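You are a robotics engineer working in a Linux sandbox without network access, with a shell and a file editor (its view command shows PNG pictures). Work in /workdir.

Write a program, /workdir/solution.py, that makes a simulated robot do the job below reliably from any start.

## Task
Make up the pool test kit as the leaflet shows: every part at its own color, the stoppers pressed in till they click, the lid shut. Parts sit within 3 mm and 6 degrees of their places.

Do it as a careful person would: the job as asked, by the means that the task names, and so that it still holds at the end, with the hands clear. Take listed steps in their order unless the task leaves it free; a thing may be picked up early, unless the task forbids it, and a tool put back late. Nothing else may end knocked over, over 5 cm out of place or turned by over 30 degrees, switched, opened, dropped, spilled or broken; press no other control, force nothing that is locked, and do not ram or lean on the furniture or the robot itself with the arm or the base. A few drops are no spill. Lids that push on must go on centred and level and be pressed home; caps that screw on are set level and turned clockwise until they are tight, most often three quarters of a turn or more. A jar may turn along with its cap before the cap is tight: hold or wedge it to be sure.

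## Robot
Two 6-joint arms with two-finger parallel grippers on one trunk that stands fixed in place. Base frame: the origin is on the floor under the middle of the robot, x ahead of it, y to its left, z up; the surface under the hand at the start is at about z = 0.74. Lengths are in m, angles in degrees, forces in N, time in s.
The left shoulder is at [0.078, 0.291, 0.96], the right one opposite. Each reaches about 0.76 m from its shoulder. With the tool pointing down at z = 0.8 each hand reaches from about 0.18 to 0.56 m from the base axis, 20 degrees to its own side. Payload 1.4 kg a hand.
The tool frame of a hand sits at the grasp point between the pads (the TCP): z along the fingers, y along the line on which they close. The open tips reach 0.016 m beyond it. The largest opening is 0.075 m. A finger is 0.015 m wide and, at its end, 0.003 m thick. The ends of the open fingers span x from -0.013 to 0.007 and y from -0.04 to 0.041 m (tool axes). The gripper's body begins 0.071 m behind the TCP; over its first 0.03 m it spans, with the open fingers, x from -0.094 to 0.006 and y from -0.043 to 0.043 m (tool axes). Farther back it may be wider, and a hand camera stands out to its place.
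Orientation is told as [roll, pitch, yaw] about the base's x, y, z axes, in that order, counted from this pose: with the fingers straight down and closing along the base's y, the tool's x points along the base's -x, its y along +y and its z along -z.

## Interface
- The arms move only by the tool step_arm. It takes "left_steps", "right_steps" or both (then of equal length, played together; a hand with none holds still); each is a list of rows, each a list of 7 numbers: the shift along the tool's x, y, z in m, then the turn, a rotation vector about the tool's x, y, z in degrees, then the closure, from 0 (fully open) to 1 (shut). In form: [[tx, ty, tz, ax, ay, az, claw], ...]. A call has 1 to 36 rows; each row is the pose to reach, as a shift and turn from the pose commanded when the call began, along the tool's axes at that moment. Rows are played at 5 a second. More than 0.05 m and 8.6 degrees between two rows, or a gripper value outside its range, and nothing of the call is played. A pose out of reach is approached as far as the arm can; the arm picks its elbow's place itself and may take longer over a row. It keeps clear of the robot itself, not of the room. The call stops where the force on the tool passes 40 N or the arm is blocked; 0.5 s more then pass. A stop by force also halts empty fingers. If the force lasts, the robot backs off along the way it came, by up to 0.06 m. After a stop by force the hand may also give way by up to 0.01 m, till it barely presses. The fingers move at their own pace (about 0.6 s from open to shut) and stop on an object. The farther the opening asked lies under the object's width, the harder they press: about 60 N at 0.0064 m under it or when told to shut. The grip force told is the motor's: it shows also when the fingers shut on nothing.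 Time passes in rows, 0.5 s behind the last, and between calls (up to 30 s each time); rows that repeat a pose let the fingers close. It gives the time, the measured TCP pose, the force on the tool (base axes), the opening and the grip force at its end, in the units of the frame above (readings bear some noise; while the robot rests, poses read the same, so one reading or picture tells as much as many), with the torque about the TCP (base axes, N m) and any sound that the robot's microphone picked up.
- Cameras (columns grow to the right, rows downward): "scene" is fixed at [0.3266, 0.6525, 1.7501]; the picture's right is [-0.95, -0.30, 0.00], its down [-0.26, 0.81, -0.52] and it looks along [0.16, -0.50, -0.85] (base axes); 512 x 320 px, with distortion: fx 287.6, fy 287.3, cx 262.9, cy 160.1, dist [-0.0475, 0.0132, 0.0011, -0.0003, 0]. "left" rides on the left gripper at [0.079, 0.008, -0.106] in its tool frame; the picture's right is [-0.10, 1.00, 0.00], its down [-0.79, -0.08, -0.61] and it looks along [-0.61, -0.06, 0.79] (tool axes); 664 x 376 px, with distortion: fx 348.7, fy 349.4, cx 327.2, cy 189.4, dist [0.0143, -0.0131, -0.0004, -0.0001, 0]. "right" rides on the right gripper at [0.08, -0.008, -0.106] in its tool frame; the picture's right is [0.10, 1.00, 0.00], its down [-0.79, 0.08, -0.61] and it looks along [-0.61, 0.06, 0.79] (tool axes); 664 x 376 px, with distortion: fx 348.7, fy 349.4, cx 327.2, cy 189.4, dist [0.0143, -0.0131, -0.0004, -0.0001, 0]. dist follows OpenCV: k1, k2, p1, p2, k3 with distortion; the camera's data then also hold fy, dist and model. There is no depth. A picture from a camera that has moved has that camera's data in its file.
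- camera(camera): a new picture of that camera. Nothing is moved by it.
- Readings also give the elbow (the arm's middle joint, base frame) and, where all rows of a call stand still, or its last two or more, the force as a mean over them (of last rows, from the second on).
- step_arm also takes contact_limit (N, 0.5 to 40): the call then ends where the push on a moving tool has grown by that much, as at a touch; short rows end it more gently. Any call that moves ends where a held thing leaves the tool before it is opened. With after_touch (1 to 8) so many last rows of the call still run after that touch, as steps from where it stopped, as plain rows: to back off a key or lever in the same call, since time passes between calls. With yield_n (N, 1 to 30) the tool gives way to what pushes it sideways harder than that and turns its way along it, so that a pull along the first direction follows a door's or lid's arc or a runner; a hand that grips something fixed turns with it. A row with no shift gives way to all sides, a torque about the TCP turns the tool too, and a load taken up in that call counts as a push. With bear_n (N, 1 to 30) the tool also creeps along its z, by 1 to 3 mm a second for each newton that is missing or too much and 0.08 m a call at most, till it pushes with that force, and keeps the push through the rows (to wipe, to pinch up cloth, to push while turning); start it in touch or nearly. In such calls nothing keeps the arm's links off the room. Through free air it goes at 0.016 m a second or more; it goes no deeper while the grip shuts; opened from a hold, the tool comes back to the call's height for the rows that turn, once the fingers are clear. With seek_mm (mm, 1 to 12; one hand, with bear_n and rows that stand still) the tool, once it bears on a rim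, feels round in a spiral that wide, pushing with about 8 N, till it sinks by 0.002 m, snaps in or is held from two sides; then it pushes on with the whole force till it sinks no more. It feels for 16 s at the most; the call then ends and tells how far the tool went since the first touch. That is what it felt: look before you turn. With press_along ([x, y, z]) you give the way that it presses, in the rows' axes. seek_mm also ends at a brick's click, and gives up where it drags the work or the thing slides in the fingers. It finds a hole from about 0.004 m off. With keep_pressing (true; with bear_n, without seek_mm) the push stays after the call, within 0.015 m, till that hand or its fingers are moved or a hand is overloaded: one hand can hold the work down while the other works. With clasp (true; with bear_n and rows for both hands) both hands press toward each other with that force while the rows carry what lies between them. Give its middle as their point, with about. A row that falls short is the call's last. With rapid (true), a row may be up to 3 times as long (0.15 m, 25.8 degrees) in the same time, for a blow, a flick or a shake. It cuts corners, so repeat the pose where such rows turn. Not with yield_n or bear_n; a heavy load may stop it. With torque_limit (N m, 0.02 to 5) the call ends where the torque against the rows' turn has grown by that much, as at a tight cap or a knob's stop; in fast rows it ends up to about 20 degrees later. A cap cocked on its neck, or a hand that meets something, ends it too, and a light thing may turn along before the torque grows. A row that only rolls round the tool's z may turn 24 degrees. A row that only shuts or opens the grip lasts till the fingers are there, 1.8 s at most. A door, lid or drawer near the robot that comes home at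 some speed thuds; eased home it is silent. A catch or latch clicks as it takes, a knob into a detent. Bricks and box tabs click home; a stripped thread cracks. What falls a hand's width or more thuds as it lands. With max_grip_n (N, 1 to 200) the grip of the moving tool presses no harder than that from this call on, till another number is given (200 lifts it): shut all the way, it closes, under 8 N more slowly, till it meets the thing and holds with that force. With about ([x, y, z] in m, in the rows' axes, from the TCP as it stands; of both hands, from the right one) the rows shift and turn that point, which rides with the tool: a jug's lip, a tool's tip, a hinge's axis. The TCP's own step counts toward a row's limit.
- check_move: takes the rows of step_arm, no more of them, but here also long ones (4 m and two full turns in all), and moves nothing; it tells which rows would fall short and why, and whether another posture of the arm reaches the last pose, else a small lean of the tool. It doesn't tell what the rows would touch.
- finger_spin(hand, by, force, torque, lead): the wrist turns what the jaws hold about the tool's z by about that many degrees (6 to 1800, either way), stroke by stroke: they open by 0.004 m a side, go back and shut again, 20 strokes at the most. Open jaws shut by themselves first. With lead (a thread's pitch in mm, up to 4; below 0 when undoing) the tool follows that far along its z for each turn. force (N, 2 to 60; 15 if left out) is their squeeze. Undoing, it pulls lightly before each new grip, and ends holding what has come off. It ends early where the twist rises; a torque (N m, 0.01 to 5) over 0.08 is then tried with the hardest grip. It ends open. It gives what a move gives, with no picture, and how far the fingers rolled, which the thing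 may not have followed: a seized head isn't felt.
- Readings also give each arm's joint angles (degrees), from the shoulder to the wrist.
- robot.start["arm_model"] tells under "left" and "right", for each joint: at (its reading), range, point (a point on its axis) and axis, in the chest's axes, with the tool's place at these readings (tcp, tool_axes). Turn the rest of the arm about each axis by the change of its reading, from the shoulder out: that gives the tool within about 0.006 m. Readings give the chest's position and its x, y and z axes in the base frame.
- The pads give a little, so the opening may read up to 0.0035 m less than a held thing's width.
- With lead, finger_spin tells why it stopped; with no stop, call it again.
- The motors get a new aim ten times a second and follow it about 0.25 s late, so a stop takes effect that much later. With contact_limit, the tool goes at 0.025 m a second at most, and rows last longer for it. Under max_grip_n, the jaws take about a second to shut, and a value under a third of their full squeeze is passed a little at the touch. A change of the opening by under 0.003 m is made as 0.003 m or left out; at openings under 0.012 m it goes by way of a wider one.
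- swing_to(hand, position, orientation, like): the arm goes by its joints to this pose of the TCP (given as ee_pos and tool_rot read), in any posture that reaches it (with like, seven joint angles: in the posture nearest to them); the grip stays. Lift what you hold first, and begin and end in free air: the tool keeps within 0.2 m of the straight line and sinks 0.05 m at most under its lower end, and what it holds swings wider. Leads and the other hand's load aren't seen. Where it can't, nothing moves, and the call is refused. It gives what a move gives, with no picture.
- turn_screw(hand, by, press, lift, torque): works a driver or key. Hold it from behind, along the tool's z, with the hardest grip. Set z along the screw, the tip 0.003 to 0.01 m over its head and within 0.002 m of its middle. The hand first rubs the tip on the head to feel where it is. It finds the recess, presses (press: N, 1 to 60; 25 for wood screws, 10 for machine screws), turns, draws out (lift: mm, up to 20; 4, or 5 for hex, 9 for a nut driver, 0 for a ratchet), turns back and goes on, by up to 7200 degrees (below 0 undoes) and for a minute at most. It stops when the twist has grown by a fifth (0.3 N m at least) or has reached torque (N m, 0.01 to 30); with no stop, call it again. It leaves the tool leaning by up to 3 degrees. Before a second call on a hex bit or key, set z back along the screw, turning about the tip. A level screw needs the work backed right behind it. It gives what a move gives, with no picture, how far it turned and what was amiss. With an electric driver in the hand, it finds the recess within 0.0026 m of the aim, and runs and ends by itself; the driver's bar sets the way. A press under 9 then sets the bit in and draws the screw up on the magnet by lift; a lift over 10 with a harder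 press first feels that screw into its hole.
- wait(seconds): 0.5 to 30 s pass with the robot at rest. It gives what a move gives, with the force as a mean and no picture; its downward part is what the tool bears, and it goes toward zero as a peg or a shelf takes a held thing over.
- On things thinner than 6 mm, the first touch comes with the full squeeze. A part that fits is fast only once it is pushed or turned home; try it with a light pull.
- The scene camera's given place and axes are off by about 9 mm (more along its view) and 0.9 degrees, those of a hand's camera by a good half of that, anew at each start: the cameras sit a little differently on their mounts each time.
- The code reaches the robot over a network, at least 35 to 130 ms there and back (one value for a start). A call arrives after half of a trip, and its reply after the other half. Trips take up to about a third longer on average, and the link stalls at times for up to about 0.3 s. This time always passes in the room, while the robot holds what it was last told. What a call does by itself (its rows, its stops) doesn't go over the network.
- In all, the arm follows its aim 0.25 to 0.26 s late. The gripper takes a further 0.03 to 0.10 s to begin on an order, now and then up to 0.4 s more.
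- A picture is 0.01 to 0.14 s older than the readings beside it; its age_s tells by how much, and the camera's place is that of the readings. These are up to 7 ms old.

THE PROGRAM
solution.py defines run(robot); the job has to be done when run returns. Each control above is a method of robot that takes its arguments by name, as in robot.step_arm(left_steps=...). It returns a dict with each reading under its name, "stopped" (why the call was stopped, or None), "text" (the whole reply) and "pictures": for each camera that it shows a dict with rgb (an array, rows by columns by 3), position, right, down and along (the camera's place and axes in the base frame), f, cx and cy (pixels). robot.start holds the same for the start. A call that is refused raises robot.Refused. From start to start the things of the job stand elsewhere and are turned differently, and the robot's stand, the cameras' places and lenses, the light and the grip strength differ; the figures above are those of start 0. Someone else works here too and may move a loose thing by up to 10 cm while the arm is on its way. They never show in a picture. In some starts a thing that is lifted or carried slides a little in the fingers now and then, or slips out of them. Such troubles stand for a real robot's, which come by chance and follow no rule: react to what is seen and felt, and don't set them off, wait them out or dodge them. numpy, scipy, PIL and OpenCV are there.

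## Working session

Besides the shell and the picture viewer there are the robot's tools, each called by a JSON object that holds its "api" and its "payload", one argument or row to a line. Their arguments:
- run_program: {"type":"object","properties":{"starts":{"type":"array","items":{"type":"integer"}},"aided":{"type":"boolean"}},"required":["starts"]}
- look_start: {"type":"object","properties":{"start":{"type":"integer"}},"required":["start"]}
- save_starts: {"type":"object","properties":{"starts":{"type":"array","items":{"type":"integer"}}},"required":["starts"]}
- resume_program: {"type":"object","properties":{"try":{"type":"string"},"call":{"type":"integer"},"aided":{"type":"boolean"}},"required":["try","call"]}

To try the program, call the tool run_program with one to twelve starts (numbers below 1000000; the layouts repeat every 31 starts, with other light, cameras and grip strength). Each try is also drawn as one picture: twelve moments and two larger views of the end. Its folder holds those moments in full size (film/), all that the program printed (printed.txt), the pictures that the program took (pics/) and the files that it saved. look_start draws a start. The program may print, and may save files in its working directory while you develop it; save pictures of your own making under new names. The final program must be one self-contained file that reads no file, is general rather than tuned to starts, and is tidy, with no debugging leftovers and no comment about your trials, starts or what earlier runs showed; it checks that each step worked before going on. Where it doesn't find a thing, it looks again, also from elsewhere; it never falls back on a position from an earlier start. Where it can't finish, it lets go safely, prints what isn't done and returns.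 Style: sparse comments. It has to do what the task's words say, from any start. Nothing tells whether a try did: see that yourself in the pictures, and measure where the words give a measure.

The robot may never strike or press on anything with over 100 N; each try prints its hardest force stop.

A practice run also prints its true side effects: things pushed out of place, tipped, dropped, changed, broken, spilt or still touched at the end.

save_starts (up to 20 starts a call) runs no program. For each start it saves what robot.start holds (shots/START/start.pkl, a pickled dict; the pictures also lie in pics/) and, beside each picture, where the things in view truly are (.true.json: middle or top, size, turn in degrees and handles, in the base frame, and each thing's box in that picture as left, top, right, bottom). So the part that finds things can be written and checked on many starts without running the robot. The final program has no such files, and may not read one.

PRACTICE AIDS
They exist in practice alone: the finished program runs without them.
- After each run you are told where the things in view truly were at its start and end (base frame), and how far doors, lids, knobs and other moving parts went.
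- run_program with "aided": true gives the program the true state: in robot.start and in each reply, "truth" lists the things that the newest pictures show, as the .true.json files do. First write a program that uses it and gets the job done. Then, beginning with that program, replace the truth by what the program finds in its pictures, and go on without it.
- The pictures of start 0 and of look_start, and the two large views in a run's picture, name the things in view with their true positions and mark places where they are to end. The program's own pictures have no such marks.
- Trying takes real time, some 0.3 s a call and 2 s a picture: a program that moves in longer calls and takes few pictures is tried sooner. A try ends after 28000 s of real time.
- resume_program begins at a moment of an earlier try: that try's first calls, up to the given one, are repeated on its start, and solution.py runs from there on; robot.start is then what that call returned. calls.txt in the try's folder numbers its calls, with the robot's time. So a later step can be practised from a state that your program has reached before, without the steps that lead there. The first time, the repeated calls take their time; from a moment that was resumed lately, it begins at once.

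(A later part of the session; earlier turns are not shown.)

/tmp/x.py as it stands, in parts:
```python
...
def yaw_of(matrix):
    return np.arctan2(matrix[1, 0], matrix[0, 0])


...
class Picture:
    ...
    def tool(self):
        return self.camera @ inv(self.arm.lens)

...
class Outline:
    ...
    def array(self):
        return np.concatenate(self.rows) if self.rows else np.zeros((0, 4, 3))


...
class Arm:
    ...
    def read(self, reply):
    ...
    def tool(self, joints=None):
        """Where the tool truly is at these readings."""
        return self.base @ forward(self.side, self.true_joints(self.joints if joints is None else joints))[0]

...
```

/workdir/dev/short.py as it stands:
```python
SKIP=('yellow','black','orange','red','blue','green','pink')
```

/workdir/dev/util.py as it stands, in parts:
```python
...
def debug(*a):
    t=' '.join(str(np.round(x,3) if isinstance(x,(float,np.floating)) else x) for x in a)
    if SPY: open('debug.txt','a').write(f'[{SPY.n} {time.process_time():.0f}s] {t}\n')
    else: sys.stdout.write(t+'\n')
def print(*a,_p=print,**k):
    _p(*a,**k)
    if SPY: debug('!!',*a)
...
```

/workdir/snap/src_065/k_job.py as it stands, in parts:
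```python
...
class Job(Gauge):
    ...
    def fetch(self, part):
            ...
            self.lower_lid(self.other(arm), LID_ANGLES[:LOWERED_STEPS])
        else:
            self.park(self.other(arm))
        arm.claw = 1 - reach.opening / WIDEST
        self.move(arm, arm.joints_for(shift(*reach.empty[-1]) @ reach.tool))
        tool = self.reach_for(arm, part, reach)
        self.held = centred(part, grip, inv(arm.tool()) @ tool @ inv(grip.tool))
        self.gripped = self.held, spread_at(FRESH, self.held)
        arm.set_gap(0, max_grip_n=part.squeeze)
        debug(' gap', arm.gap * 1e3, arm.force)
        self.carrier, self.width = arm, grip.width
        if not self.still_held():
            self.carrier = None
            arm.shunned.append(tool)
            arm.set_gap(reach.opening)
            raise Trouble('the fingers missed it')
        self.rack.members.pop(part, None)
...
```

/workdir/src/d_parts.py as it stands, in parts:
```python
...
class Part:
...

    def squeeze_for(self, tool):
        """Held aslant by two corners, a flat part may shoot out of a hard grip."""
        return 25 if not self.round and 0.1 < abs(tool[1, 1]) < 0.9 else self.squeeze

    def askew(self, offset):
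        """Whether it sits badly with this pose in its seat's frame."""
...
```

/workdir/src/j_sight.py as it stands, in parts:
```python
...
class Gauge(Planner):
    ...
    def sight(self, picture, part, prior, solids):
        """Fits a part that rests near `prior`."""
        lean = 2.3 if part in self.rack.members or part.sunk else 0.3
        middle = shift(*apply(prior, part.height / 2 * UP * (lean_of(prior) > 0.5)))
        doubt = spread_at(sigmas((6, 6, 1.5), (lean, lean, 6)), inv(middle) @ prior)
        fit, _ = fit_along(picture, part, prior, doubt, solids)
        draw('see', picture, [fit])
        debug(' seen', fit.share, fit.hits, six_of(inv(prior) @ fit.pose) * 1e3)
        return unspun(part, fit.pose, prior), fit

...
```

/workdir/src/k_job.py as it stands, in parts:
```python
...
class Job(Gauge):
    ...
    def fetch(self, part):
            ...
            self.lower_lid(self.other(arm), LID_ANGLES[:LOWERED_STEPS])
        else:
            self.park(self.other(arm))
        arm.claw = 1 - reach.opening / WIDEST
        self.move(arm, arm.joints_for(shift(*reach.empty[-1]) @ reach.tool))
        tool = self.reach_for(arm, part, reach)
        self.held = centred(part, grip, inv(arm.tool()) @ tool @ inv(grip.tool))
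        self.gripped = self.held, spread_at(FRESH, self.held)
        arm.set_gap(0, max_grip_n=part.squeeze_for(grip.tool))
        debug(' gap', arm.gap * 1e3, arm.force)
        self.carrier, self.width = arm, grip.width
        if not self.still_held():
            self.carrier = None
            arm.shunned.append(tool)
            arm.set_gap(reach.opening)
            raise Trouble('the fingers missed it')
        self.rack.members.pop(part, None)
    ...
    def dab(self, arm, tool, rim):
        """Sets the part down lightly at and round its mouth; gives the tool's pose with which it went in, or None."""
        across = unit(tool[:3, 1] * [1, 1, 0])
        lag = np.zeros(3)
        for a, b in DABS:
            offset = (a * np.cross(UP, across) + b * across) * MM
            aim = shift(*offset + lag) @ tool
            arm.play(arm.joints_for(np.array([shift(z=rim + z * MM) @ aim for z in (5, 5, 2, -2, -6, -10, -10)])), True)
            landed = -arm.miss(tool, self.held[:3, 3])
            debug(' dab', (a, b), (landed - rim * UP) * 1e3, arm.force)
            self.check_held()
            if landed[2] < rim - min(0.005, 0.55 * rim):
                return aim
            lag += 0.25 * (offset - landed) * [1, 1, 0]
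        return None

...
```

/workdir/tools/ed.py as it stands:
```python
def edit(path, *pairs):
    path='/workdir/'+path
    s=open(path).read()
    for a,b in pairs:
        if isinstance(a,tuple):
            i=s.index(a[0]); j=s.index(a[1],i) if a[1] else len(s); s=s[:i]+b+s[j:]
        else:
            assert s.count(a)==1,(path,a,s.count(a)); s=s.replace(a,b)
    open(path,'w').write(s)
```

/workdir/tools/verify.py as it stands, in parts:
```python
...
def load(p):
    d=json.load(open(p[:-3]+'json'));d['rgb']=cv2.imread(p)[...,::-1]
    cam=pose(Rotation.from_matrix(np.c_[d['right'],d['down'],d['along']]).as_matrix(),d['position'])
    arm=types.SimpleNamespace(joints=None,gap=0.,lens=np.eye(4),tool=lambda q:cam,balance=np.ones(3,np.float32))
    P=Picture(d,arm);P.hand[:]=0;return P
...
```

```bash
cd /workdir && cat > tools/s4.py <<'EOF'
import glob,re,sys,collections
st=collections.defaultdict(list)
for r in sorted(glob.glob('runs/0[56]*_start*')+glob.glob('runs/035_start11')+glob.glob('runs/07*_start*')):
    try: lines=open(r+'/debug.txt').read().split('\n')
    except: continue
    cur=None
    for l in lines:
        m=re.search(r'\] (\w+(?: \w+)?) (left|right) tilt ([\d.]+) ([\d.]+)',l)
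        if m:
            cur=None
            if 'slide' in m[1]: cur=[r[5:],m[1][:3],0];st[(m[4],int(float(m[3])))].append(cur)
        if cur and ' dab ' in l: cur[2]+=1
for k in sorted(st): print(k,[c[2] for c in st[k]], [c[0]+c[1] for c in st[k] if c[2]>6])
EOF
python3 tools/s4.py; for s in 42 197; do echo == $s; awk '/yellow slide right tilt/{f=1} f' runs/069_start$s/debug.txt | grep -E "tilt [0-9]+\.0 |dab|down|rel|!!|done|gap" | cut -c1-150 | sed 's/  */ /g' | head -70; done
```

```text
('0.004', 10) [1, 1] []
('0.004', 15) [1, 1, 1, 1, 1, 1, 1, 1, 1, 1, 1, 0, 0, 0, 1, 1, 1, 1, 1, 1, 1, 1, 1, 1, 1, 1, 1, 1, 1, 1, 3, 1, 1, 1, 1, 1, 1, 1, 1] []
('0.004', 20) [1] []
('0.004', 25) [1, 1, 1, 1, 1, 1, 1] []
('0.004', 30) [1, 1, 0, 2, 2, 1, 1, 1, 1, 1, 1, 1, 1, 1, 1, 1, 1] []
('0.004', 35) [1, 1, 1, 1, 2, 1, 1, 2] []
('0.004', 40) [1, 1] []
('0.004', 55) [1] []
('0.004', 60) [24, 1, 1, 1, 1] ['062_start64yel']
('0.022', 15) [3, 1] []
('0.022', 20) [1, 1, 1, 1, 1] []
('0.022', 25) [2, 1, 2, 1, 1, 1, 2, 1, 2] []
('0.022', 30) [1, 1, 1, 2, 1, 1, 1, 1, 2, 3, 1, 1, 3, 3] []
('0.022', 35) [1, 2] []
('0.022', 45) [17, 0, 4, 14, 15, 1, 32] ['035_start11yel', '069_start197yel', '069_start197red', '069_start42red']
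('0.022', 50) [0, 0, 12] ['069_start135yel']
('0.022', 55) [1] []
('0.022', 60) [1, 1] []
('0.022', 70) [0] []
('0.022', 80) [0] []
('0.022', 100) [0] []
== 42
[319 63s] yellow slide right tilt 45.0 0.022 lid True open 0.046
[334 64s] gap 21.1 [-2. 0.1 0. ]
[341 64s] released 
[350 65s] rel [ 1.68 3.06 81.93 23.51 -18.75 3.5 ]
[355 65s] rel [-0.54 -0.84 63.47 9.3 0.13 3.49]
[356 65s] dab (0, 0) [ 1.26 0.28 -8.29] [1.2 1.9 1.9]
[357 65s] down [-1.32 -2.13 -3.23] [0.8 0.3 0.5]
[364 66s] done 0.723 [(16, np.int64(29)), (28, np.int64(31))] [-0.18 0.18 0.11 3.36 4.67 11.33] true [0.436, -0.089, 0.796] tilt 0 z [0.752, 0.84
[364 67s] red slide right tilt 45.0 0.022 lid False open 0.046
[376 67s] gap 21.1 [ 0. -0.7 0.8]
[386 68s] rel [-0.65 -0.65 71.3 -0.11 5.66 -2.62]
[391 69s] rel [ 0.48 -0.02 55.75 0.25 -0.44 -6.9 ]
[392 69s] dab (0, 0) [ 5.17 1.41 -2.5 ] [ 0.1 -0.8 3.5]
[393 69s] dab (0, 0) [ 3.87 0.96 -3.09] [ 0. -0.1 5.8]
[394 69s] dab (-1.7, 0) [ 4.85 1.58 -1.18] [-1.4 -0.4 3.8]
[395 69s] dab (1.7, 0) [ 0.87 2.7 -0.61] [-0.3 -0.5 3. ]
[396 69s] dab (0, 1.5) [ 0.1 3.97 -1.06] [-0.2 -1. 3. ]
[397 69s] dab (0, -1.5) [ 3.09 0.06 -0.79] [-0.9 0.1 3.1]
[398 69s] dab (-2.5, 1.7) [ 3.8 3.33 -1.41] [ 0.4 -1.2 2.2]
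[399 69s] dab (2.5, -1.7) [-0.53 -0.6 -0.93] [-1.1 0.1 2.7]
[400 69s] dab (2.5, 1.7) [-2.61 0.43 -1.09] [-0.4 -0.2 3.4]
[401 69s] dab (-2.5, -1.7) [ 3.37 -0.23 -0.99] [-0.8 0.4 2.5]
[402 69s] dab (-4, 0) [ 3.04 2.87 -0.95] [-0.5 -0.4 3.3]
[403 69s] dab (4, 0) [-3.5 -1.04 -0.9 ] [ 0.2 -0.1 3. ]
[409 69s] rel [ 1.73 -6.88 69.07 -2.46 12.26 4.13]
[414 70s] rel [ 0.65 -0.66 52.85 22.01 10.47 1.15]
[415 70s] dab (0, 0) [ 4.89 1.84 -4.06] [-0.6 -0.1 2.8]
[416 70s] dab (0, 0) [ 3.29 2.12 -4.11] [-1.2 -0.1 1.8]
[417 70s] dab (-1.7, 0) [ 3.67 2.28 -4.1 ] [-0.3 -0.1 2.6]
[418 70s] dab (1.7, 0) [ 0.26 1.5 -2.46] [3.9 2.1 3.9]
[419 70s] dab (0, 1.5) [ 1.57 2.2 -2.62] [-0.5 -0.7 2.6]
[420 70s] dab (0, -1.5) [ 1.63 0.02 -2.55] [ 0. -0.5 2.4]
[421 70s] dab (-2.5, 1.7) [ 2.88 2.77 -3.3 ] [ 0. -0.5 1.7]
[422 70s] dab (2.5, -1.7) [-0.96 -1.33 -2.95] [-0.4 0. 2.6]
[423 70s] dab (2.5, 1.7) [-1.83 1.61 -2.54] [ 0.2 -0.4 1.8]
[424 70s] dab (-2.5, -1.7) [ 3.87 -0.9 -2.62] [1.4 1.7 3.1]
[425 70s] dab (-4, 0) [ 4.94 0.17 -3.02] [-2.9 -1.6 1.6]
[426 70s] dab (4, 0) [-3.63 0.14 -2.59] [-0.3 -0.9 3.3]
[435 71s] !! red slide: it did not go in.
[445 71s] rel [ 2.21 -1.4 78.92 -22.27 -4.68 -1.83]
[450 72s] rel [ 1.6 -0.92 64.55 1.25 -1.01 2.27]
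[451 72s] dab (0, 0) [ 5.69 2.74 -0.32] [-0.6 -0.5 3.5]
[452 72s] dab (0, 0) [ 6.21 2.22 -0.63] [-1.3 -0.5 4.4]
[453 72s] dab (-1.7, 0) [ 6.09 3.52 -0.28] [-0.6 -1.6 4.3]
[454 72s] dab (1.7, 0) [1.14 4.97 0.93] [-0.3 -0.2 3.3]
[455 72s] dab (0, 1.5) [2.62 2.81 0.99] [-1.3 0.2 3.9]
[456 72s] dab (0, -1.5) [1.6 0.06 0.41] [-0.3 0.4 3.3]
[457 72s] dab (-2.5, 1.7) [2.55 2.27 0.22] [-1.5 -1.2 3.4]
[458 72s] dab (2.5, -1.7) [-7.29 -5.27 -9.1 ] [2.6 2.3 0.6]
[459 72s] down [-0.39 -0.04 -0.1 ] [-0.6 0.1 1.2]
[466 73s] done 0.271 [(0, np.int64(31)), (13, np.int64(23))] [ 0.28 -0.27 -7.85 42.44 17.33 12.86] true [0.417, -0.07, 0.788] tilt 6 z [0.744, 0.832]
[479 76s] done 0.44 [(15, np.int64(29)), (19, np.int64(26)), (0, np.int64(24))] [ 0.57 0.25 -4.87 -124.63 -98.52 -10.34] true [0.417, -0.07,
[479 76s] !! red slide: it sits askew.
[479 76s] !! red slide: no grip brings it to its place.
[490 81s] !! red slide: no grip brings it to its place.
[506 86s] !! red slide: no grip brings it to its place.
[598 125s] released 
[624 128s] released 
[626 128s] !! Stopped: the red slide was not found. Not done: yellow, black, orange, red, blue, green, pink, red slide, yellow stopper, red stopper, s
== 197
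[287 64s] yellow slide right tilt 45.0 0.022 lid True open 0.046
[303 64s] gap 21.4 [ 0.3 -1.2 0.6]
[310 64s] released 
[319 65s] rel [ 1.72 2.46 77.44 2.22 -9.34 5.37]
[324 66s] rel [-1.34 0.11 65.03 5.75 -4.34 10.34]
[325 66s] dab (0, 0) [ 5.66 1.73 -1. ] [-0.1 -0.7 3.4]
[326 66s] dab (0, 0) [ 3.78 2.42 -1.23] [-0.9 -0.7 3.6]
[327 66s] dab (-1.7, 0) [ 5.5 0.64 -1.13] [-0.8 0. 3. ]
[328 66s] dab (1.7, 0) [ 1.21 2.58 -1.27] [-0.5 1.1 2.5]
[329 66s] dab (0, 1.5) [ 2.17 2.42 -1.84] [-0.1 0.4 1.8]
[330 66s] dab (0, -1.5) [ 2.38 -0.07 -1.22] [0. 0.2 2.3]
[331 66s] dab (-2.5, 1.7) [ 2.47 3.89 -1.67] [-0.5 -0.2 3.2]
[332 66s] dab (2.5, -1.7) [ 0.15 -1.74 -1.38] [-0.7 -0.2 1.4]
[333 66s] dab (2.5, 1.7) [-1.14 1.06 -1.32] [-0.8 0.7 2.7]
[334 66s] dab (-2.5, -1.7) [ 3.81 0.68 -1.43] [-0.2 -0.5 2.4]
[335 66s] dab (-4, 0) [ 3.22 3.74 -1.53] [-0.2 -0.9 2.5]
[336 66s] dab (4, 0) [-2.81 -1.1 -1.57] [-5.7 -4.1 3.9]
[342 67s] rel [ 1.52 -3.79 76.47 27.68 11.07 4.15]
[347 68s] rel [ 1.6 -3.96 58.35 -15.59 -8.09 5.77]
[348 68s] dab (0, 0) [ 2.22 0.71 -5.79] [-1. -0.3 3.3]
[349 68s] down [-15.7 -6.36 -23.97] [-1.9 -0.8 5.6]
[355 68s] !! yellow slide: it did not go in.
[365 69s] rel [ 6.81 -13.34 84.5 -172.16 -98.62 -0.56]
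[370 70s] rel [ 0.76 1.65 73.69 2.12 -2.85 -3.2 ]
[371 70s] dab (0, 0) [-0.29 1.18 -8.24] [ 0.1 -0.5 1.1]
[372 70s] down [-1.31 0.59 -0.8 ] [1.2 0.8 1. ]
[379 70s] done 0.746 [(15, np.int64(29)), (29, np.int64(29))] [-0.34 -0.11 -0.91 -4.78 -2.28 -8.06] true [0.436, -0.089, 0.796] tilt 0 z [0.752, 0.84
[379 72s] red slide right tilt 45.0 0.022 lid False open 0.046
[388 72s] gap 21.4 [-2.4 -0.7 0.5]
[398 73s] rel [-1.04 -3.6 69.38 17.24 8.46 5.26]
[403 73s] rel [ 0.8 -1.07 57.67 -5.07 -5.52 1.3 ]
[404 73s] dab (0, 0) [ 4.66 0.9 -1.75] [-1.2 0.4 2.4]
[405 73s] dab (0, 0) [ 2.34 2.87 -2.11] [-0.6 0.4 3.4]
[406 73s] dab (-1.7, 0) [ 4.65 1.19 -2.08] [-0.7 0.3 4.2]
[407 73s] dab (1.7, 0) [ 1.22 2.33 -2.33] [ 0.5 -0.1 1.9]
[408 73s] dab (0, 1.5) [ 1.36 3.25 -2.49] [-0.6 -0.2 3.2]
[409 73s] dab (0, -1.5) [ 2.64 1.02 -2.35] [-0.6 -0.6 3.1]
[410 73s] dab (-2.5, 1.7) [ 1.83 2.92 -2.48] [0. 0.2 3.6]
[411 73s] dab (2.5, -1.7) [-0.25 -1.4 -1.04] [-0.3 0.3 3.2]
[412 73s] dab (2.5, 1.7) [-2.34 1.4 -1.15] [ 1. -0.4 2.3]
[413 73s] dab (-2.5, -1.7) [ 3.14 -0.75 -1.49] [-4.2 -1.6 2.7]
[414 73s] dab (-4, 0) [ 4.73 1.04 -1.11] [1.1 1.1 4.5]
[415 73s] dab (4, 0) [-3.51 -0.91 -1.05] [ 0.2 -1.8 3.7]
[421 74s] rel [ 4.19 -4.11 67.18 16.96 1.75 -2.86]
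[426 74s] rel [-1.4 -1.32 55.32 0.32 -4.59 3.46]
[427 74s] dab (0, 0) [ 1.12 2.23 -6.02] [-0.1 0.1 2. ]
[428 74s] down [-26.31 -10.11 -36.08] [1.1 0.1 6.5]
[440 76s] !! red slide: it did not go in.
[450 77s] rel [ 11.86 -41.61 71.6 -490.94 -148.12 4.69]
[455 78s] rel [ 0.2 0.16 55.56 -7.72 1.14 1.27]
[456 78s] dab (0, 0) [-0.7 -0.17 -9.86] [ 0.7 -0.4 0.5]
[457 78s] down [-14.34 -3.72 -35.29] [-1.3 0.4 4.7]
[463 78s] rel [ -8.23 23.22 59.52 108.25 69.15 -34.22]
[468 79s] rel [-0.55 -0.46 54.58 0.94 -4.56 -2.09]
[469 79s] dab (0, 0) [ -1.09 -1.25 -10.04] [-0.4 0.6 0.4]
[470 79s] down [ 1.31 0.02 -0.13] [-0.1 0.2 0.9]
[477 81s] done 0.083 [(0, np.int64(31)), (0, 0)] [0. 0. 0. 0. 0. 0.] true [0.414, -0.017, 0.755] tilt 90 z [0.744, 0.766]
[490 83s] done 0.222 [(0, np.int64(31)), (11, np.int64(27))] [ 0.02 -0.28 -3.64 45.64 4.75 7.76] true [0.414, -0.017, 0.755] tilt 90 z [0.744, 0.76
[490 83s] !! red slide: it is not seen in its place.
[592 126s] released 
[618 129s] released 
[620 129s] !! Stopped: the red slide was not found. Not done: yellow, black, orange, red, blue, green, pink, red slide, yellow stopper, red stopper, s
```

```bash
cd /workdir/tools && cat > s5.py <<'EOF'
import pickle,sys
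for run in sys.argv[1:]:
    L=pickle.load(open(f'/workdir/runs/{run}/log.pkl','rb'));print(run);last=None
    for e in L['log']:
        T={t['name']:t for t in e['truth'] or []}
        b=T.get('twin comparator block')
        for n in('yellow color slide','red color slide'):
            t=T.get(n)
            if t and t['centre'][2]>.81:
                if last is None: print({k:v for k,v in t.items() if k!='box'})
                o=(n[:3],t['centre'],t.get('turn',t.get('yaw')),t.get('tilt'),b and b['centre'],b and b.get('turn',b.get('yaw')))
                if o!=last: print(e['n'],e['h'],*o)
                last=o
EOF
python3 s5.py 069_start42 069_start135 069_start166 069_start197 | cut -c1-330
```

```text
069_start42
{'name': 'yellow color slide', 'centre': [0.692, -0.223, 0.901], 'size': [0.022, 0.004, 0.088], 'yaw': -107.0, 'tilt': 4, 'foot_top_z': [0.856, 0.945]}
337 right yel [0.692, -0.223, 0.901] -107.0 4 [0.436, -0.075, 0.784] -90.0
348 right yel [0.436, -0.092, 0.892] -86.0 3 [0.436, -0.075, 0.784] -90.0
350 left yel [0.436, -0.092, 0.891] -86.0 3 [0.436, -0.075, 0.784] -90.0
353 right yel [0.433, -0.09, 0.873] -86.0 2 [0.436, -0.075, 0.784] -90.0
379 right red [0.671, -0.271, 0.887] -107.0 4 [0.436, -0.075, 0.784] -90.0
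384 right red [0.431, -0.062, 0.889] -85.0 3 [0.436, -0.075, 0.784] -90.0
389 right red [0.432, -0.063, 0.874] -85.0 2 [0.436, -0.075, 0.784] -90.0
407 right red [0.426, -0.064, 0.887] -84.0 2 [0.437, -0.074, 0.784] -90.0
412 right red [0.432, -0.063, 0.873] -84.0 2 [0.437, -0.074, 0.784] -90.0
432 right red [0.43, -0.062, 0.896] -84.0 1 [0.437, -0.074, 0.784] -90.0
435 right red [0.474, -0.065, 0.927] -161.0 78 [0.437, -0.074, 0.784] -90.0
438 right red [0.475, -0.065, 0.927] -161.0 78 [0.437, -0.074, 0.784] -90.0
443 right red [0.435, -0.062, 0.888] -84.0 1 [0.437, -0.074, 0.784] -90.0
448 right red [0.435, -0.062, 0.873] -84.0 1 [0.437, -0.074, 0.784] -90.0
069_start135
{'name': 'yellow color slide', 'centre': [0.688, -0.223, 0.895], 'size': [0.022, 0.004, 0.088], 'yaw': -106.0, 'tilt': 3, 'foot_top_z': [0.851, 0.939]}
316 right yel [0.688, -0.223, 0.895] -106.0 3 [0.436, -0.076, 0.784] -90.0
327 right yel [0.434, -0.092, 0.888] -82.0 2 [0.435, -0.076, 0.784] -90.0
337 right yel [0.432, -0.093, 0.874] -82.0 2 [0.435, -0.076, 0.784] -90.0
069_start166
{'name': 'yellow color slide', 'centre': [0.687, -0.223, 0.895], 'size': [0.022, 0.004, 0.088], 'yaw': -106.0, 'tilt': 3, 'foot_top_z': [0.851, 0.939]}
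309 right yel [0.687, -0.223, 0.895] -106.0 3 [0.436, -0.075, 0.784] -90.0
320 right yel [0.434, -0.09, 0.888] -85.0 2 [0.436, -0.075, 0.784] -90.0
325 right yel [0.43, -0.09, 0.872] -84.0 1 [0.436, -0.075, 0.784] -90.0
350 right red [0.673, -0.272, 0.892] -106.0 4 [0.436, -0.075, 0.784] -90.0
355 right red [0.434, -0.062, 0.887] -87.0 2 [0.436, -0.075, 0.784] -90.0
365 right red [0.432, -0.063, 0.873] -87.0 0 [0.436, -0.075, 0.784] -90.0
069_start197
{'name': 'yellow color slide', 'centre': [0.69, -0.223, 0.898], 'size': [0.022, 0.004, 0.088], 'yaw': -104.0, 'tilt': 1, 'foot_top_z': [0.854, 0.942]}
306 right yel [0.69, -0.223, 0.898] -104.0 1 [0.436, -0.075, 0.784] -90.0
317 right yel [0.437, -0.092, 0.888] -78.0 1 [0.436, -0.075, 0.784] -90.0
322 right yel [0.435, -0.089, 0.876] -78.0 1 [0.436, -0.075, 0.784] -90.0
340 right yel [0.43, -0.093, 0.887] -79.0 1 [0.437, -0.075, 0.784] -90.0
345 right yel [0.433, -0.092, 0.873] -79.0 1 [0.437, -0.075, 0.784] -90.0
347 left yel [0.433, -0.092, 0.874] -79.0 1 [0.437, -0.075, 0.784] -90.0
355 right yel [0.43, -0.095, 0.895] -89.0 13 [0.436, -0.076, 0.784] -90.0
363 right yel [0.43, -0.091, 0.894] -90.0 11 [0.436, -0.076, 0.784] -90.0
368 right yel [0.436, -0.089, 0.883] -90.0 1 [0.436, -0.076, 0.784] -90.0
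391 right red [0.674, -0.274, 0.896] -105.0 3 [0.436, -0.075, 0.784] -90.0
396 right red [0.43, -0.06, 0.889] -83.0 2 [0.436, -0.075, 0.784] -90.0
401 right red [0.434, -0.062, 0.876] -83.0 1 [0.436, -0.075, 0.784] -90.0
419 right red [0.43, -0.065, 0.888] -84.0 1 [0.437, -0.075, 0.784] -90.0
424 right red [0.435, -0.06, 0.878] -84.0 0 [0.437, -0.075, 0.784] -90.0
434 right red [0.415, -0.067, 0.9] -82.0 30 [0.437, -0.074, 0.784] -90.0
437 right red [0.501, -0.103, 0.964] 31.0 95 [0.437, -0.074, 0.784] -90.0
440 right red [0.444, -0.147, 0.983] 28.0 97 [0.437, -0.074, 0.784] -90.0
448 right red [0.419, -0.065, 0.893] -82.0 30 [0.437, -0.074, 0.784] -90.0
453 right red [0.434, -0.063, 0.884] -84.0 1 [0.437, -0.074, 0.784] -90.0
455 left red [0.434, -0.063, 0.884] -83.0 1 [0.437, -0.074, 0.784] -90.0
461 right red [0.443, -0.06, 0.889] -84.0 8 [0.437, -0.074, 0.784] -90.0
466 right red [0.427, -0.064, 0.886] -83.0 14 [0.437, -0.074, 0.784] -90.0
```

```bash
cd /workdir && cat > tools/s6.py <<'EOF'
import glob,re,sys,collections,numpy as np
st=collections.defaultdict(list);yaws=collections.defaultdict(list)
num=lambda s:np.array(s.split(),float)
for r in sorted(glob.glob('runs/05[4-9]_start*')+glob.glob('runs/0[67]*_start*')):
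    try: lines=open(r+'/debug.txt').read().split('\n')
    except: continue
    name=None;k=0
    for a,b in zip(lines,lines[1:]):
        m=re.search(r'\] (\w+(?: \w+)?) (left|right) tilt ([\d.]+) ([\d.]+)',a)
        if m: name=m[1].split()[-1];name=name if name in('slide','stopper','block','tube','stirrer') else 'bottle';k=0;w=m[4];ys=[]
        if name=='slide' and ' seen ' in a:
            ys.append(num(re.findall(r'\[([^\]]*)\]',a)[1])[5])
            if len(ys)==2: yaws[w].append(round(np.degrees(sum(ys)/1e3)))
        if ' dab ' in a:
            k+=1
            if ' down ' in b:
                v=num(re.findall(r'\[([^\]]*)\]',a)[1]);st[name].append((np.hypot(*v[:2]).round(1),r[5:],k))
for n,v in st.items():
    d=np.array([x[0] for x in v]);print(n,len(d),np.percentile(d,[50,90,99]).round(1),[(float(a),b,c) for a,b,c in sorted(v)[-5:]])
print(dict(yaws))
EOF
python3 tools/s6.py
```

```text
Traceback (most recent call last):
  File "/workdir/tools/s6.py", line 12, in <module>
    ys.append(num(re.findall(r'\[([^\]]*)\]',a)[1])[5])
                  ~~~~~~~~~~~~~~~~~~~~~~~~~~~~~^^^
IndexError: list index out of range
```

```bash
cd /workdir && sed -i "s/if name=='slide' and ' seen ' in a:/if name=='slide' and ']  seen ' in a:/" tools/s6.py && python3 tools/s6.py
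```

```text
bottle 489 [0.8 1.5 2.3] [(2.4, '054_start32', 1), (2.4, '062_start69', 1), (2.6, '062_start70', 1), (2.8, '067_start88', 3), (3.9, '066_start81', 4)]
stirrer 97 [0.8 1.4 2. ] [(1.8, '062_start68', 1), (1.9, '062_start68', 1), (1.9, '064_start68', 1), (2.0, '067_start93', 1), (3.0, '062_start68', 2)]
tube 53 [1.3 2.1 3. ] [(2.1, '067_start85', 1), (2.3, '055_start17', 4), (2.4, '062_start65', 1), (2.8, '067_start87', 2), (3.3, '066_start81', 1)]
stopper 147 [1.  2.3 3.8] [(2.8, '065_start77', 1), (3.3, '067_start90', 1), (3.4, '062_start70', 7), (4.1, '055_start17', 1), (9.4, '055_start17', 36)]
block 52 [2.7 4.4 5. ] [(4.6, '065_start72', 7), (4.7, '054_start34', 7), (4.7, '062_start71', 3), (4.8, '066_start83', 11), (5.2, '062_start70', 7)]
slide 101 [0.8 1.9 9. ] [(2.6, '069_start166', 4), (2.8, '065_start64', 1), (3.0, '069_start166', 1), (9.0, '069_start42', 32), (11.9, '069_start135', 12)]
{'0.022': [-2, -2, 1, -1, 0, 0, -3, -2, 6, -1, -3, -3, -3, -1, -1, -3, -2, -1, -2, -1, -2, -8, -1, -1, -2, -3, -1, -1, -10, -8, -5, -10, -7, -9, -7], '0.004': [-1, 1, 0, 2, 0, 6, 3, -1, -2, 1, -1, -2, 0, 0, 1, -2, -2, 2, 2, 2, 4, -1, -1, 3, 5, -1, 5, 3, -2, 3, 11, -3, 1, -1, 2, 1, 5, -2, 1, 0, 1, 0, 2, -1, 3, 1, -1, -1, 6, 1, 5, -1, 3, 1, 4, -2, 0, 1, 1, 1, -1, 0, 2, -1, -1, -1, -3, -1, -2]}
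```

```bash
cd /workdir/tools && cat > e.py <<'EOF'
from ed import edit
edit('src/d_parts.py',
("""    def squeeze_for(self, tool):
        \"\"\"Held aslant by two corners, a flat part may shoot out of a hard grip.\"\"\"
        return 25 if not self.round and 0.1 < abs(tool[1, 1]) < 0.9 else self.squeeze

""",""))
edit('src/k_job.py',("max_grip_n=part.squeeze_for(grip.tool))","max_grip_n=part.squeeze)"),
("""                return aim
""","""                return aim if np.linalg.norm(landed[:2]) < 0.0065 else None
"""),
("""gives the tool's pose with which it went in, or None.\"\"\"
""","""gives the tool's pose with which it went in, or None.

        A part that sinks far from the mouth has gone down beside it.
        \"\"\"
"""))
edit('src/j_sight.py',
("""        lean = 2.3 if part in self.rack.members or part.sunk else 0.3
""","""        lean, spin = (2.3, 0.7) if part in self.rack.members or part.sunk else (0.3, 6)
"""),("(lean, lean, 6)","(lean, lean, spin)"))
EOF
python3 e.py && cd .. && ./build.sh dev/short.py && cd tools && cat > s7.py <<'EOF'
from replay import *
import glob
S.debug=lambda*a:None
for r in sorted(glob.glob('/workdir/runs/06[5-9]_start*')):
    try: L=pickle.load(open(r+'/log.pkl','rb'))
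    except Exception: continue
    st=pickle.loads(L['marks'][min(L['marks'])])
    T={}
    for e in L['log'][:40]:
        for t in e['truth'] or []: T.setdefault(t['name'],t)
    if 'red color slide' not in T: continue
    c=[t for n,t in T.items() if 'case' in n]
    y=np.degrees(yaw_of(st['parts']['rack']['pose'])-yaw_of(st['job']['case']))
    print(r[-11:],round((y-T['red color slide']['yaw']+(c[0]['yaw'] if c else 0)+45)%90-45,1),end='; ')
EOF
python3 s7.py
```

```text
065_start64 2.1; 065_start68 1.2; 065_start72 1.4; 065_start73 1.2; 065_start74 0.7; 065_start75 0.9; 065_start76 1.6; 065_start77 0.8; 066_start74 0.7; 066_start78 1.1; 066_start79 1.7; 066_start80 1.3; 066_start81 1.8; 066_start82 0.5; 066_start83 0.9; 066_start84 0.6; 067_start85 1.8; 067_start86 1.2; 067_start87 0.9; 067_start88 2.4; 067_start89 1.5; 067_start90 1.1; 067_start91 0.7; 067_start92 1.4; 067_start93 0.6; 067_start94 0.5; 067_start95 2.4; 067_start96 0.9; 69_start135 1.3; 69_start166 1.9; 69_start197 0.9; 069_start42 0.8; 
```

{"api": "run_program", "payload": {
  "starts": [135,197,228,259],
  "aided": true
}}

```text
start 135: the program ran to its end; ended at 984 s after 525 calls; force stops 0; side effects: none; picture: runs/070_start135/film.png
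truly, at the start (base frame, m): green reagent bottle middle [0.35, 0.158, 0.782], turned 76.0 degrees; red reagent bottle middle [0.541, 0.34, 0.782], turned 119.0 degrees; purple reagent bottle middle [0.335, 0.305, 0.782], turned 144.0 degrees; yellow reagent bottle middle [0.572, 0.167, 0.782], turned -25.0 degrees; black reagent bottle middle [0.469, 0.216, 0.782], turned -177.0 degrees; blue reagent bottle middle [0.627, 0.12, 0.782], turned -160.0 degrees; pink reagent bottle middle [0.429, 0.148, 0.782], turned 139.0 degrees; orange reagent bottle middle [0.567, 0.234, 0.782], turned 29.0 degrees; large brown reagent bottle middle [0.501, -0.453, 0.788], turned -92.0 degrees; large white reagent bottle middle [0.647, -0.396, 0.788], turned 88.0 degrees; twin comparator block middle [0.334, -0.297, 0.78], turned 86.0 degrees; red color slide middle [0.674, -0.272, 0.79], turned -106.0 degrees; yellow color slide middle [0.687, -0.223, 0.79], turned -106.0 degrees; sample tube middle [0.341, -0.099, 0.778], turned -46.0 degrees; stirrer middle [0.662, -0.32, 0.792], turned -106.0 degrees; red stopper middle [0.411, -0.258, 0.751], turned -30.0 degrees
truly, at the end (base frame, m): green reagent bottle middle [0.35, 0.158, 0.782], turned 76.0 degrees; red reagent bottle middle [0.541, 0.34, 0.782], turned 119.0 degrees; purple reagent bottle middle [0.488, -0.096, 0.786], turned 66.0 degrees; yellow reagent bottle middle [0.572, 0.167, 0.782], turned -25.0 degrees; black reagent bottle middle [0.469, 0.216, 0.782], turned -177.0 degrees; blue reagent bottle middle [0.627, 0.12, 0.782], turned -160.0 degrees; pink reagent bottle middle [0.429, 0.148, 0.782], turned 139.0 degrees; orange reagent bottle middle [0.567, 0.234, 0.782], turned 29.0 degrees; large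 brown reagent bottle middle [0.538, -0.14, 0.792], turned -112.0 degrees; large white reagent bottle middle [0.539, -0.192, 0.792], turned 152.0 degrees; twin comparator block middle [0.434, -0.075, 0.784], turned -90.0 degrees; red color slide middle [0.433, -0.06, 0.796], turned -90.0 degrees; yellow color slide middle [0.434, -0.089, 0.796], turned -90.0 degrees; sample tube middle [0.487, -0.14, 0.782], turned -67.0 degrees; stirrer middle [0.487, -0.191, 0.79], turned -84.0 degrees; red stopper middle [0.434, -0.035, 0.827], turned -20.0 degrees
yellow slide: the fingers missed it.
The kit is made up and its lid is shut.

start 197: the program ran to its end; ended at 911 s after 513 calls; force stops 0; side effects: none; picture: runs/070_start197/film.png
truly, at the start (base frame, m): green reagent bottle middle [0.35, 0.158, 0.782], turned 76.0 degrees; red reagent bottle middle [0.541, 0.34, 0.782], turned 119.0 degrees; purple reagent bottle middle [0.335, 0.305, 0.782], turned 144.0 degrees; yellow reagent bottle middle [0.572, 0.167, 0.782], turned -25.0 degrees; black reagent bottle middle [0.469, 0.216, 0.782], turned -177.0 degrees; blue reagent bottle middle [0.627, 0.12, 0.782], turned -160.0 degrees; pink reagent bottle middle [0.429, 0.148, 0.782], turned 139.0 degrees; orange reagent bottle middle [0.567, 0.234, 0.782], turned 29.0 degrees; large brown reagent bottle middle [0.501, -0.453, 0.788], turned -92.0 degrees; large white reagent bottle middle [0.647, -0.396, 0.788], turned 88.0 degrees; twin comparator block middle [0.334, -0.297, 0.78], turned 86.0 degrees; red color slide middle [0.674, -0.272, 0.79], turned -106.0 degrees; yellow color slide middle [0.687, -0.223, 0.79], turned -106.0 degrees; sample tube middle [0.341, -0.099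, 0.778], turned -46.0 degrees; stirrer middle [0.662, -0.32, 0.792], turned -106.0 degrees; red stopper middle [0.411, -0.258, 0.751], turned -30.0 degrees
truly, at the end (base frame, m): green reagent bottle middle [0.35, 0.158, 0.782], turned 76.0 degrees; red reagent bottle middle [0.541, 0.34, 0.782], turned 119.0 degrees; purple reagent bottle middle [0.493, -0.096, 0.786], turned 65.0 degrees; yellow reagent bottle middle [0.572, 0.167, 0.782], turned -25.0 degrees; black reagent bottle middle [0.469, 0.216, 0.782], turned -177.0 degrees; blue reagent bottle middle [0.627, 0.12, 0.782], turned -160.0 degrees; pink reagent bottle middle [0.429, 0.148, 0.782], turned 139.0 degrees; orange reagent bottle middle [0.567, 0.234, 0.782], turned 29.0 degrees; large brown reagent bottle middle [0.542, -0.142, 0.792], turned -112.0 degrees; large white reagent bottle middle [0.542, -0.192, 0.792], turned 148.0 degrees; twin comparator block middle [0.438, -0.075, 0.784], turned -90.0 degrees; red color slide middle [0.438, -0.06, 0.796], turned -90.0 degrees; yellow color slide middle [0.438, -0.089, 0.796], turned -90.0 degrees; sample tube middle [0.491, -0.14, 0.782], turned -67.0 degrees; stirrer middle [0.491, -0.191, 0.79], turned -82.0 degrees; red stopper middle [0.438, -0.035, 0.827], turned -1.0 degrees
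yellow slide: the fingers missed it.
The kit is made up and its lid is shut.

start 228: the program ran to its end; ended at 1021 s after 528 calls; force stops 0; side effects: none; picture: runs/070_start228/film.png
truly, at the start (base frame, m): green reagent bottle middle [0.35, 0.158, 0.782], turned 76.0 degrees; red reagent bottle middle [0.541, 0.34, 0.782], turned 119.0 degrees; purple reagent bottle middle [0.335, 0.305, 0.782], turned 144.0 degrees; yellow reagent bottle middle [0.572, 0.167, 0.782], turned -25.0 degrees; black reagent bottle middle [0.469, 0.216, 0.782], turned -177.0 degrees; blue reagent bottle middle [0.627, 0.12, 0.782], turned -160.0 degrees; pink reagent bottle middle [0.429, 0.148, 0.782], turned 139.0 degrees; orange reagent bottle middle [0.567, 0.234, 0.782], turned 29.0 degrees; large brown reagent bottle middle [0.501, -0.453, 0.788], turned -92.0 degrees; large white reagent bottle middle [0.647, -0.396, 0.788], turned 88.0 degrees; twin comparator block middle [0.334, -0.297, 0.78], turned 86.0 degrees; red color slide middle [0.674, -0.272, 0.79], turned -106.0 degrees; yellow color slide middle [0.687, -0.223, 0.79], turned -106.0 degrees; sample tube middle [0.341, -0.099, 0.778], turned -46.0 degrees; stirrer middle [0.662, -0.32, 0.792], turned -106.0 degrees; red stopper middle [0.411, -0.258, 0.751], turned -30.0 degrees
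truly, at the end (base frame, m): green reagent bottle middle [0.35, 0.158, 0.782], turned 76.0 degrees; red reagent bottle middle [0.541, 0.34, 0.782], turned 119.0 degrees; purple reagent bottle middle [0.491, -0.096, 0.786], turned 66.0 degrees; yellow reagent bottle middle [0.572, 0.167, 0.782], turned -25.0 degrees; black reagent bottle middle [0.469, 0.216, 0.782], turned -177.0 degrees; blue reagent bottle middle [0.627, 0.12, 0.782], turned -160.0 degrees; pink reagent bottle middle [0.429, 0.148, 0.782], turned 139.0 degrees; orange reagent bottle middle [0.567, 0.234, 0.782], turned 29.0 degrees; large brown reagent bottle middle [0.541, -0.142, 0.792], turned -111.0 degrees; large white reagent bottle middle [0.541, -0.192, 0.792], turned 148.0 degrees; twin comparator block middle [0.437, -0.074, 0.784], turned -90.0 degrees; red color slide middle [0.437, -0.06, 0.796], turned -92.0 degrees; yellow color slide middle [0.436, -0.089, 0.796], turned -90.0 degrees; sample tube middle [0.49, -0.14, 0.782], turned -67.0 degrees; stirrer middle [0.49, -0.191, 0.79], turned -87.0 degrees; red stopper middle [0.437, -0.034, 0.827], turned -10.0 degrees
yellow slide: it was not as it had been seen.
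yellow slide: the fingers missed it.
The kit is made up and its lid is shut.

start 259: the program ran to its end; ended at 1148 s after 610 calls; force stops 0; side effects: none; picture: runs/070_start259/film.png
truly, at the start (base frame, m): green reagent bottle middle [0.35, 0.158, 0.782], turned 76.0 degrees; red reagent bottle middle [0.541, 0.34, 0.782], turned 119.0 degrees; purple reagent bottle middle [0.335, 0.305, 0.782], turned 144.0 degrees; yellow reagent bottle middle [0.572, 0.167, 0.782], turned -25.0 degrees; black reagent bottle middle [0.469, 0.216, 0.782], turned -177.0 degrees; blue reagent bottle middle [0.627, 0.12, 0.782], turned -160.0 degrees; pink reagent bottle middle [0.429, 0.148, 0.782], turned 139.0 degrees; orange reagent bottle middle [0.567, 0.234, 0.782], turned 29.0 degrees; large brown reagent bottle middle [0.501, -0.453, 0.788], turned -92.0 degrees; large white reagent bottle middle [0.647, -0.396, 0.788], turned 88.0 degrees; twin comparator block middle [0.334, -0.297, 0.78], turned 86.0 degrees; red color slide middle [0.674, -0.272, 0.79], turned -106.0 degrees; yellow color slide middle [0.687, -0.223, 0.79], turned -106.0 degrees; sample tube middle [0.341, -0.099, 0.778], turned -46.0 degrees; stirrer middle [0.662, -0.32, 0.792], turned -106.0 degrees; red stopper middle [0.411, -0.258, 0.751], turned -30.0 degrees
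truly, at the end (base frame, m): red reagent bottle middle [0.541, 0.34, 0.782], turned 119.0 degrees; purple reagent bottle middle [0.49, -0.096, 0.786], turned 65.0 degrees; yellow reagent bottle middle [0.572, 0.167, 0.782], turned -25.0 degrees; black reagent bottle middle [0.469, 0.216, 0.782], turned -177.0 degrees; blue reagent bottle middle [0.627, 0.12, 0.782], turned -160.0 degrees; orange reagent bottle middle [0.567, 0.234, 0.782], turned 29.0 degrees; large brown reagent bottle middle [0.54, -0.142, 0.792], turned -111.0 degrees; large white reagent bottle middle [0.54, -0.191, 0.792], turned 148.0 degrees; twin comparator block middle [0.434, -0.076, 0.784], turned -90.0 degrees; red color slide middle [0.434, -0.061, 0.796], turned -90.0 degrees; yellow color slide middle [0.434, -0.09, 0.796], turned -90.0 degrees; sample tube middle [0.489, -0.141, 0.782], turned -64.0 degrees; stirrer middle [0.488, -0.191, 0.79], turned -83.0 degrees; red stopper middle [0.434, -0.036, 0.827], turned 11.0 degrees; yellow stopper middle [0.434, -0.116, 0.827], turned -80.0 degrees; teal stopper middle [0.489, -0.141, 0.823], turned -162.0 degrees
yellow slide: it was not as it had been seen.
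yellow slide: the fingers missed it.
red stopper: it was not between the fingers.
stirrer: it has come to lean.
The kit is made up and its lid is shut.
```

```bash
cd /workdir && for s in 135 197 228 259; do echo == $s; awk '/yellow slide right tilt/{f=1} f' runs/070_start$s/debug.txt | grep -E "tilt [0-9]+\.0 |dab|down|!!|gap|  seen|candid|plan" | grep -B100 -m1 "yellow stopper" | cut -c1-150 | sed 's/  */ /g' | head -44; done; cd tools; python3 s5.py 070_start135 070_start197 070_start228 070_start259 | grep -v name | awk '$1+0==0 || !s[$3$7]++'
```

```text
== 135
[304 95s] yellow slide right tilt 45.0 0.022 lid True open 0.046
[313 95s] seen 0.986 71 [ -2. 5.54 -2.33 17.27 -10.13 -6.17]
[317 95s] seen 0.827 67 [-2.49 7.01 0.48 -9.26 -8.55 -1.28]
[319 95s] gap 1.9 [-0.4 0. 1.5]
[320 95s] !! yellow slide: the fingers missed it.
[345 99s] candidates rack ['0.50 0.687,-0.162 0', '0.47 0.637,-0.230 0', '0.45 0.709,-0.159 0']
[354 101s] plan 8.73 entry 6.645 own 0.75 station 0 1
[354 101s] yellow slide right tilt 45.0 0.004 lid True open 0.028
[363 102s] seen 0.342 13 [-0.84 -1.17 0. 1.87 -2.81 3.54]
[366 102s] seen 0.06 3 [ 0.16 0.66 0. 13.98 0.9 -0.49]
[367 102s] gap 3.0 [-0.1 0. 0.3]
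[376 102s] plan 1.334 entry 0.0 own 0.0 station 0 1
[389 104s] dab (0, 0) [ -0.4 0.08 -10.2 ] [-0.1 0.5 0.1]
[390 104s] down [-0.9 0.04 -0.57] [1.1 0.1 0.1]
[397 105s] plan 8.344 entry 7.043 own 0.0 station 0 1
[397 105s] red slide right tilt 30.0 0.004 lid True open 0.028
[406 106s] seen 0.707 58 [-2.09 -3.38 0. -7.41 -6.8 7.55]
[410 106s] seen 0.713 67 [ -1.46 0.79 0.02 4.51 -12.19 -0.08]
[412 106s] gap 3.0 [-4.1 -1.3 -0.4]
[421 106s] plan 1.302 entry 0.0 own 0.0 station 0 1
[434 108s] dab (0, 0) [ 0.03 -0.41 -10.8 ] [-0.6 -0.8 0.8]
[435 108s] down [ 0.74 -0.22 0.15] [1.4 0.5 0.6]
[442 112s] plan 1.241 entry 0.011 own 0.8 station 0 1
[442 112s] yellow stopper right tilt 20.0 0.024 lid False open 0.048
== 197
[299 90s] yellow slide right tilt 45.0 0.022 lid True open 0.046
[308 90s] seen 0.944 68 [ -1.37 0.73 -2.13 21.6 -10.87 -4.61]
[311 90s] seen 0.827 67 [ -2.24 5.58 0.83 -29.88 -29.2 -0.5 ]
[313 90s] gap 0.0 [-4.4 -1.4 0.1]
[314 90s] !! yellow slide: the fingers missed it.
[339 94s] candidates rack ['0.79 0.648,-0.268 0', '0.51 0.641,-0.268 0', '0.34 0.674,-0.259 0']
[339 95s] plan 8.457 entry 5.868 own 1.25 station 0 1
[339 95s] yellow slide right tilt 55.0 0.004 lid True open 0.028
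[348 95s] seen 0.351 13 [-0.15 -0.9 0.11 55.13 2.16 -0.76]
[351 95s] seen 0.043 2 [ 0.02 -0.39 -0. -1.09 -0.05 0.02]
[352 95s] gap 3.1 [-0.1 -0.1 0.2]
[361 96s] plan 1.332 entry 0.0 own 0.0 station 0 1
[379 98s] dab (0, 0) [-0.17 -0.06 -9.95] [ 0. -0.5 0.8]
[380 98s] down [-0.77 0.43 0.2 ] [ 0. -0.8 0.6]
[387 99s] plan 2.791 entry 0.483 own 1.0 station 0 1
[387 99s] red slide right tilt 50.0 0.004 lid False open 0.028
[391 100s] seen 0.917 66 [-1.95 0.24 -0.67 74.42 5.08 15.05]
[395 100s] seen 0.976 81 [ -4.81 -1.24 0.76 11.42 -43.93 17.97]
[397 100s] gap 3.1 [-2.9 -0.6 0.2]
[400 100s] plan 1.303 entry 0.0 own 0.0 station 0 1
[418 103s] dab (0, 0) [5. 2.12 0.04] [ 1.2 -0.1 3.9]
[419 103s] dab (0, 0) [-0.12 -0.35 -8.12] [0. 0.6 0.5]
[420 103s] down [-0.2 -0.9 -1.16] [4.8 0.6 0.5]
[427 107s] plan 1.241 entry 0.011 own 0.8 station 0 1
[427 107s] yellow stopper right tilt 20.0 0.024 lid False open 0.048
== 228
[285 93s] yellow slide right tilt 45.0 0.022 lid True open 0.046
[294 94s] seen 0.846 66 [ 0.8 14.83 -1.63 -1.76 -17.31 -6.12]
[294 94s] !! yellow slide: it was not as it had been seen.
[300 96s] plan 13.683 entry 5.734 own 6.915 station 0 1
[300 96s] yellow slide right tilt 45.0 0.022 lid True open 0.046
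[308 96s] seen 0.934 71 [-1.78 5.17 -1.97 9.93 -0.08 -5.49]
[311 97s] seen 0.798 67 [-3. 6.77 1.67 -5.87 -8.79 -1.21]
[313 97s] gap 0.0 [ 0.4 -1.2 0.4]
[314 97s] !! yellow slide: the fingers missed it.
[339 100s] candidates rack ['0.84 0.664,-0.265 0', '0.58 0.678,-0.253 0', '0.47 0.708,-0.181 0']
[339 101s] plan 14.61 entry 10.53 own 2.0 station 0 1
[339 101s] yellow slide right tilt 70.0 0.004 lid True open 0.028
[349 102s] seen 1.0 15 [-0.39 -5.79 0.27 22.08 -8.37 -1.72]
[352 102s] seen 0.062 5 [ 0.46 -0.51 0.1 1.83 0.33 1.6 ]
[353 102s] gap 3.1 [-2.2 0.6 0.6]
[362 102s] plan 1.87 entry 0.0 own 0.0 station 0 1
[380 105s] dab (0, 0) [5.37 3.23 1.4 ] [-0.3 -0.6 3.5]
[381 105s] dab (0, 0) [-0.2 -1.03 -8.01] [ 0.6 -0.8 0.4]
[382 105s] down [-0.52 0.16 -1.73] [ 0.2 -0.6 1. ]
[389 108s] plan 13.045 entry 5.276 own 6.665 station 0 1
[389 108s] red slide right tilt 40.0 0.022 lid True open 0.046
[398 108s] seen 0.897 61 [ 3.57 -6.04 -2.09 56.07 -9.38 -2.82]
[401 108s] seen 0.951 77 [-0.11 6.08 0.47 6.84 0.79 -1.29]
[403 108s] gap 20.0 [-1.1 -0.5 1.5]
[412 109s] plan 1.13 entry 0.0 own 0.0 station 0 1
[425 111s] dab (0, 0) [ 4.16 1.38 -6.63] [0.2 1.3 1.1]
[426 111s] down [-3.19 -2.06 -2.5 ] [0.6 0.5 1.3]
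[433 117s] plan 1.242 entry 0.011 own 0.8 station 0 1
[433 117s] yellow stopper right tilt 20.0 0.024 lid False open 0.048
== 259
[286 89s] yellow slide right tilt 45.0 0.022 lid True open 0.046
[295 90s] seen 0.975 77 [-1.25 6.08 -1.94 20.16 -8.74 -6.52]
[299 90s] seen 0.927 76 [-3.32 8.04 0.89 2.57 -2.8 -1.86]
[299 90s] !! yellow slide: it was not as it had been seen.
[306 92s] plan 13.624 entry 5.427 own 7.165 station 0 1
[306 92s] yellow slide right tilt 50.0 0.022 lid True open 0.046
[315 92s] seen 1.0 68 [-0.05 -0.56 -2.14 18.15 12.06 -3.88]
[320 92s] seen 0.964 80 [ -0.95 1.62 3.1 -10.58 -8.57 -0.51]
[322 92s] gap 2.4 [ 1.4 -0.3 0.7]
[323 92s] !! yellow slide: the fingers missed it.
[348 96s] candidates rack ['0.55 0.629,-0.238 0', '0.51 0.635,-0.228 0', '0.45 0.728,-0.207 0']
[372 105s] plan 8.733 entry 6.647 own 0.75 station 0 1
[372 105s] yellow slide right tilt 45.0 0.004 lid True open 0.028
[381 106s] seen 0.491 27 [-0.89 -0.55 0. 20.62 -2.09 3.22]
[385 106s] seen 0.3 15 [-0.07 1.46 -0.03 17.28 0.94 -0.12]
[386 106s] gap 3.0 [-0.8 -0.1 0.3]
[395 106s] plan 1.329 entry 0.0 own 0.0 station 0 1
[408 107s] dab (0, 0) [-0.03 1.54 -6.33] [ 4.8 -0.1 0.8]
[409 107s] down [-1.26 1.43 -0.24] [-0.2 -0.3 2.6]
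[416 108s] plan 6.185 entry 3.142 own 1.75 station 0 1
[416 108s] red slide right tilt 65.0 0.004 lid False open 0.016
[420 109s] seen 0.579 22 [ -0.42 3.86 0. -65.03 -0.73 -2.6 ]
[423 109s] seen 0.783 65 [ -4.28 -5.27 0.21 -29. -4.22 19.12]
[425 109s] gap 3.0 [-2. 1.1 0.5]
[428 109s] plan 1.397 entry 0.0 own 0.0 station 0 1
[446 112s] dab (0, 0) [ -0.04 0.92 -10.33] [0.6 0.1 0.6]
[447 112s] down [ 0.25 -1. -2.42] [ 5.5 -0.4 -1.2]
[454 117s] plan 1.241 entry 0.011 own 0.8 station 0 1
[454 117s] yellow stopper right tilt 20.0 0.024 lid False open 0.048
070_start135
370 right yel [0.681, -0.224, 0.89] -166.0 0 [0.434, -0.076, 0.784] -90.0
381 right yel [0.435, -0.093, 0.885] -90.0 0 [0.434, -0.076, 0.784] -90.0
415 right red [0.592, -0.24, 0.896] -166.0 0 [0.433, -0.075, 0.784] -90.0
426 right red [0.437, -0.068, 0.888] -90.0 1 [0.433, -0.075, 0.784] -90.0
355 right yel [0.677, -0.232, 0.896] -128.0 0 [0.437, -0.075, 0.784] -90.0
366 right yel [0.436, -0.09, 0.888] -91.0 0 [0.437, -0.076, 0.784] -90.0
400 right red [0.644, -0.268, 0.892] -126.0 5 [0.437, -0.075, 0.784] -90.0
405 right red [0.438, -0.068, 0.887] -91.0 2 [0.437, -0.075, 0.784] -90.0
356 right yel [0.677, -0.223, 0.891] -115.0 2 [0.436, -0.076, 0.784] -90.0
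406 right red [0.656, -0.268, 0.891] -114.0 5 [0.436, -0.076, 0.784] -90.0
389 right yel [0.679, -0.225, 0.891] -162.0 1 [0.437, -0.076, 0.784] -90.0
428 right red [0.631, -0.244, 0.893] -161.0 5 [0.436, -0.075, 0.784] -90.0
```

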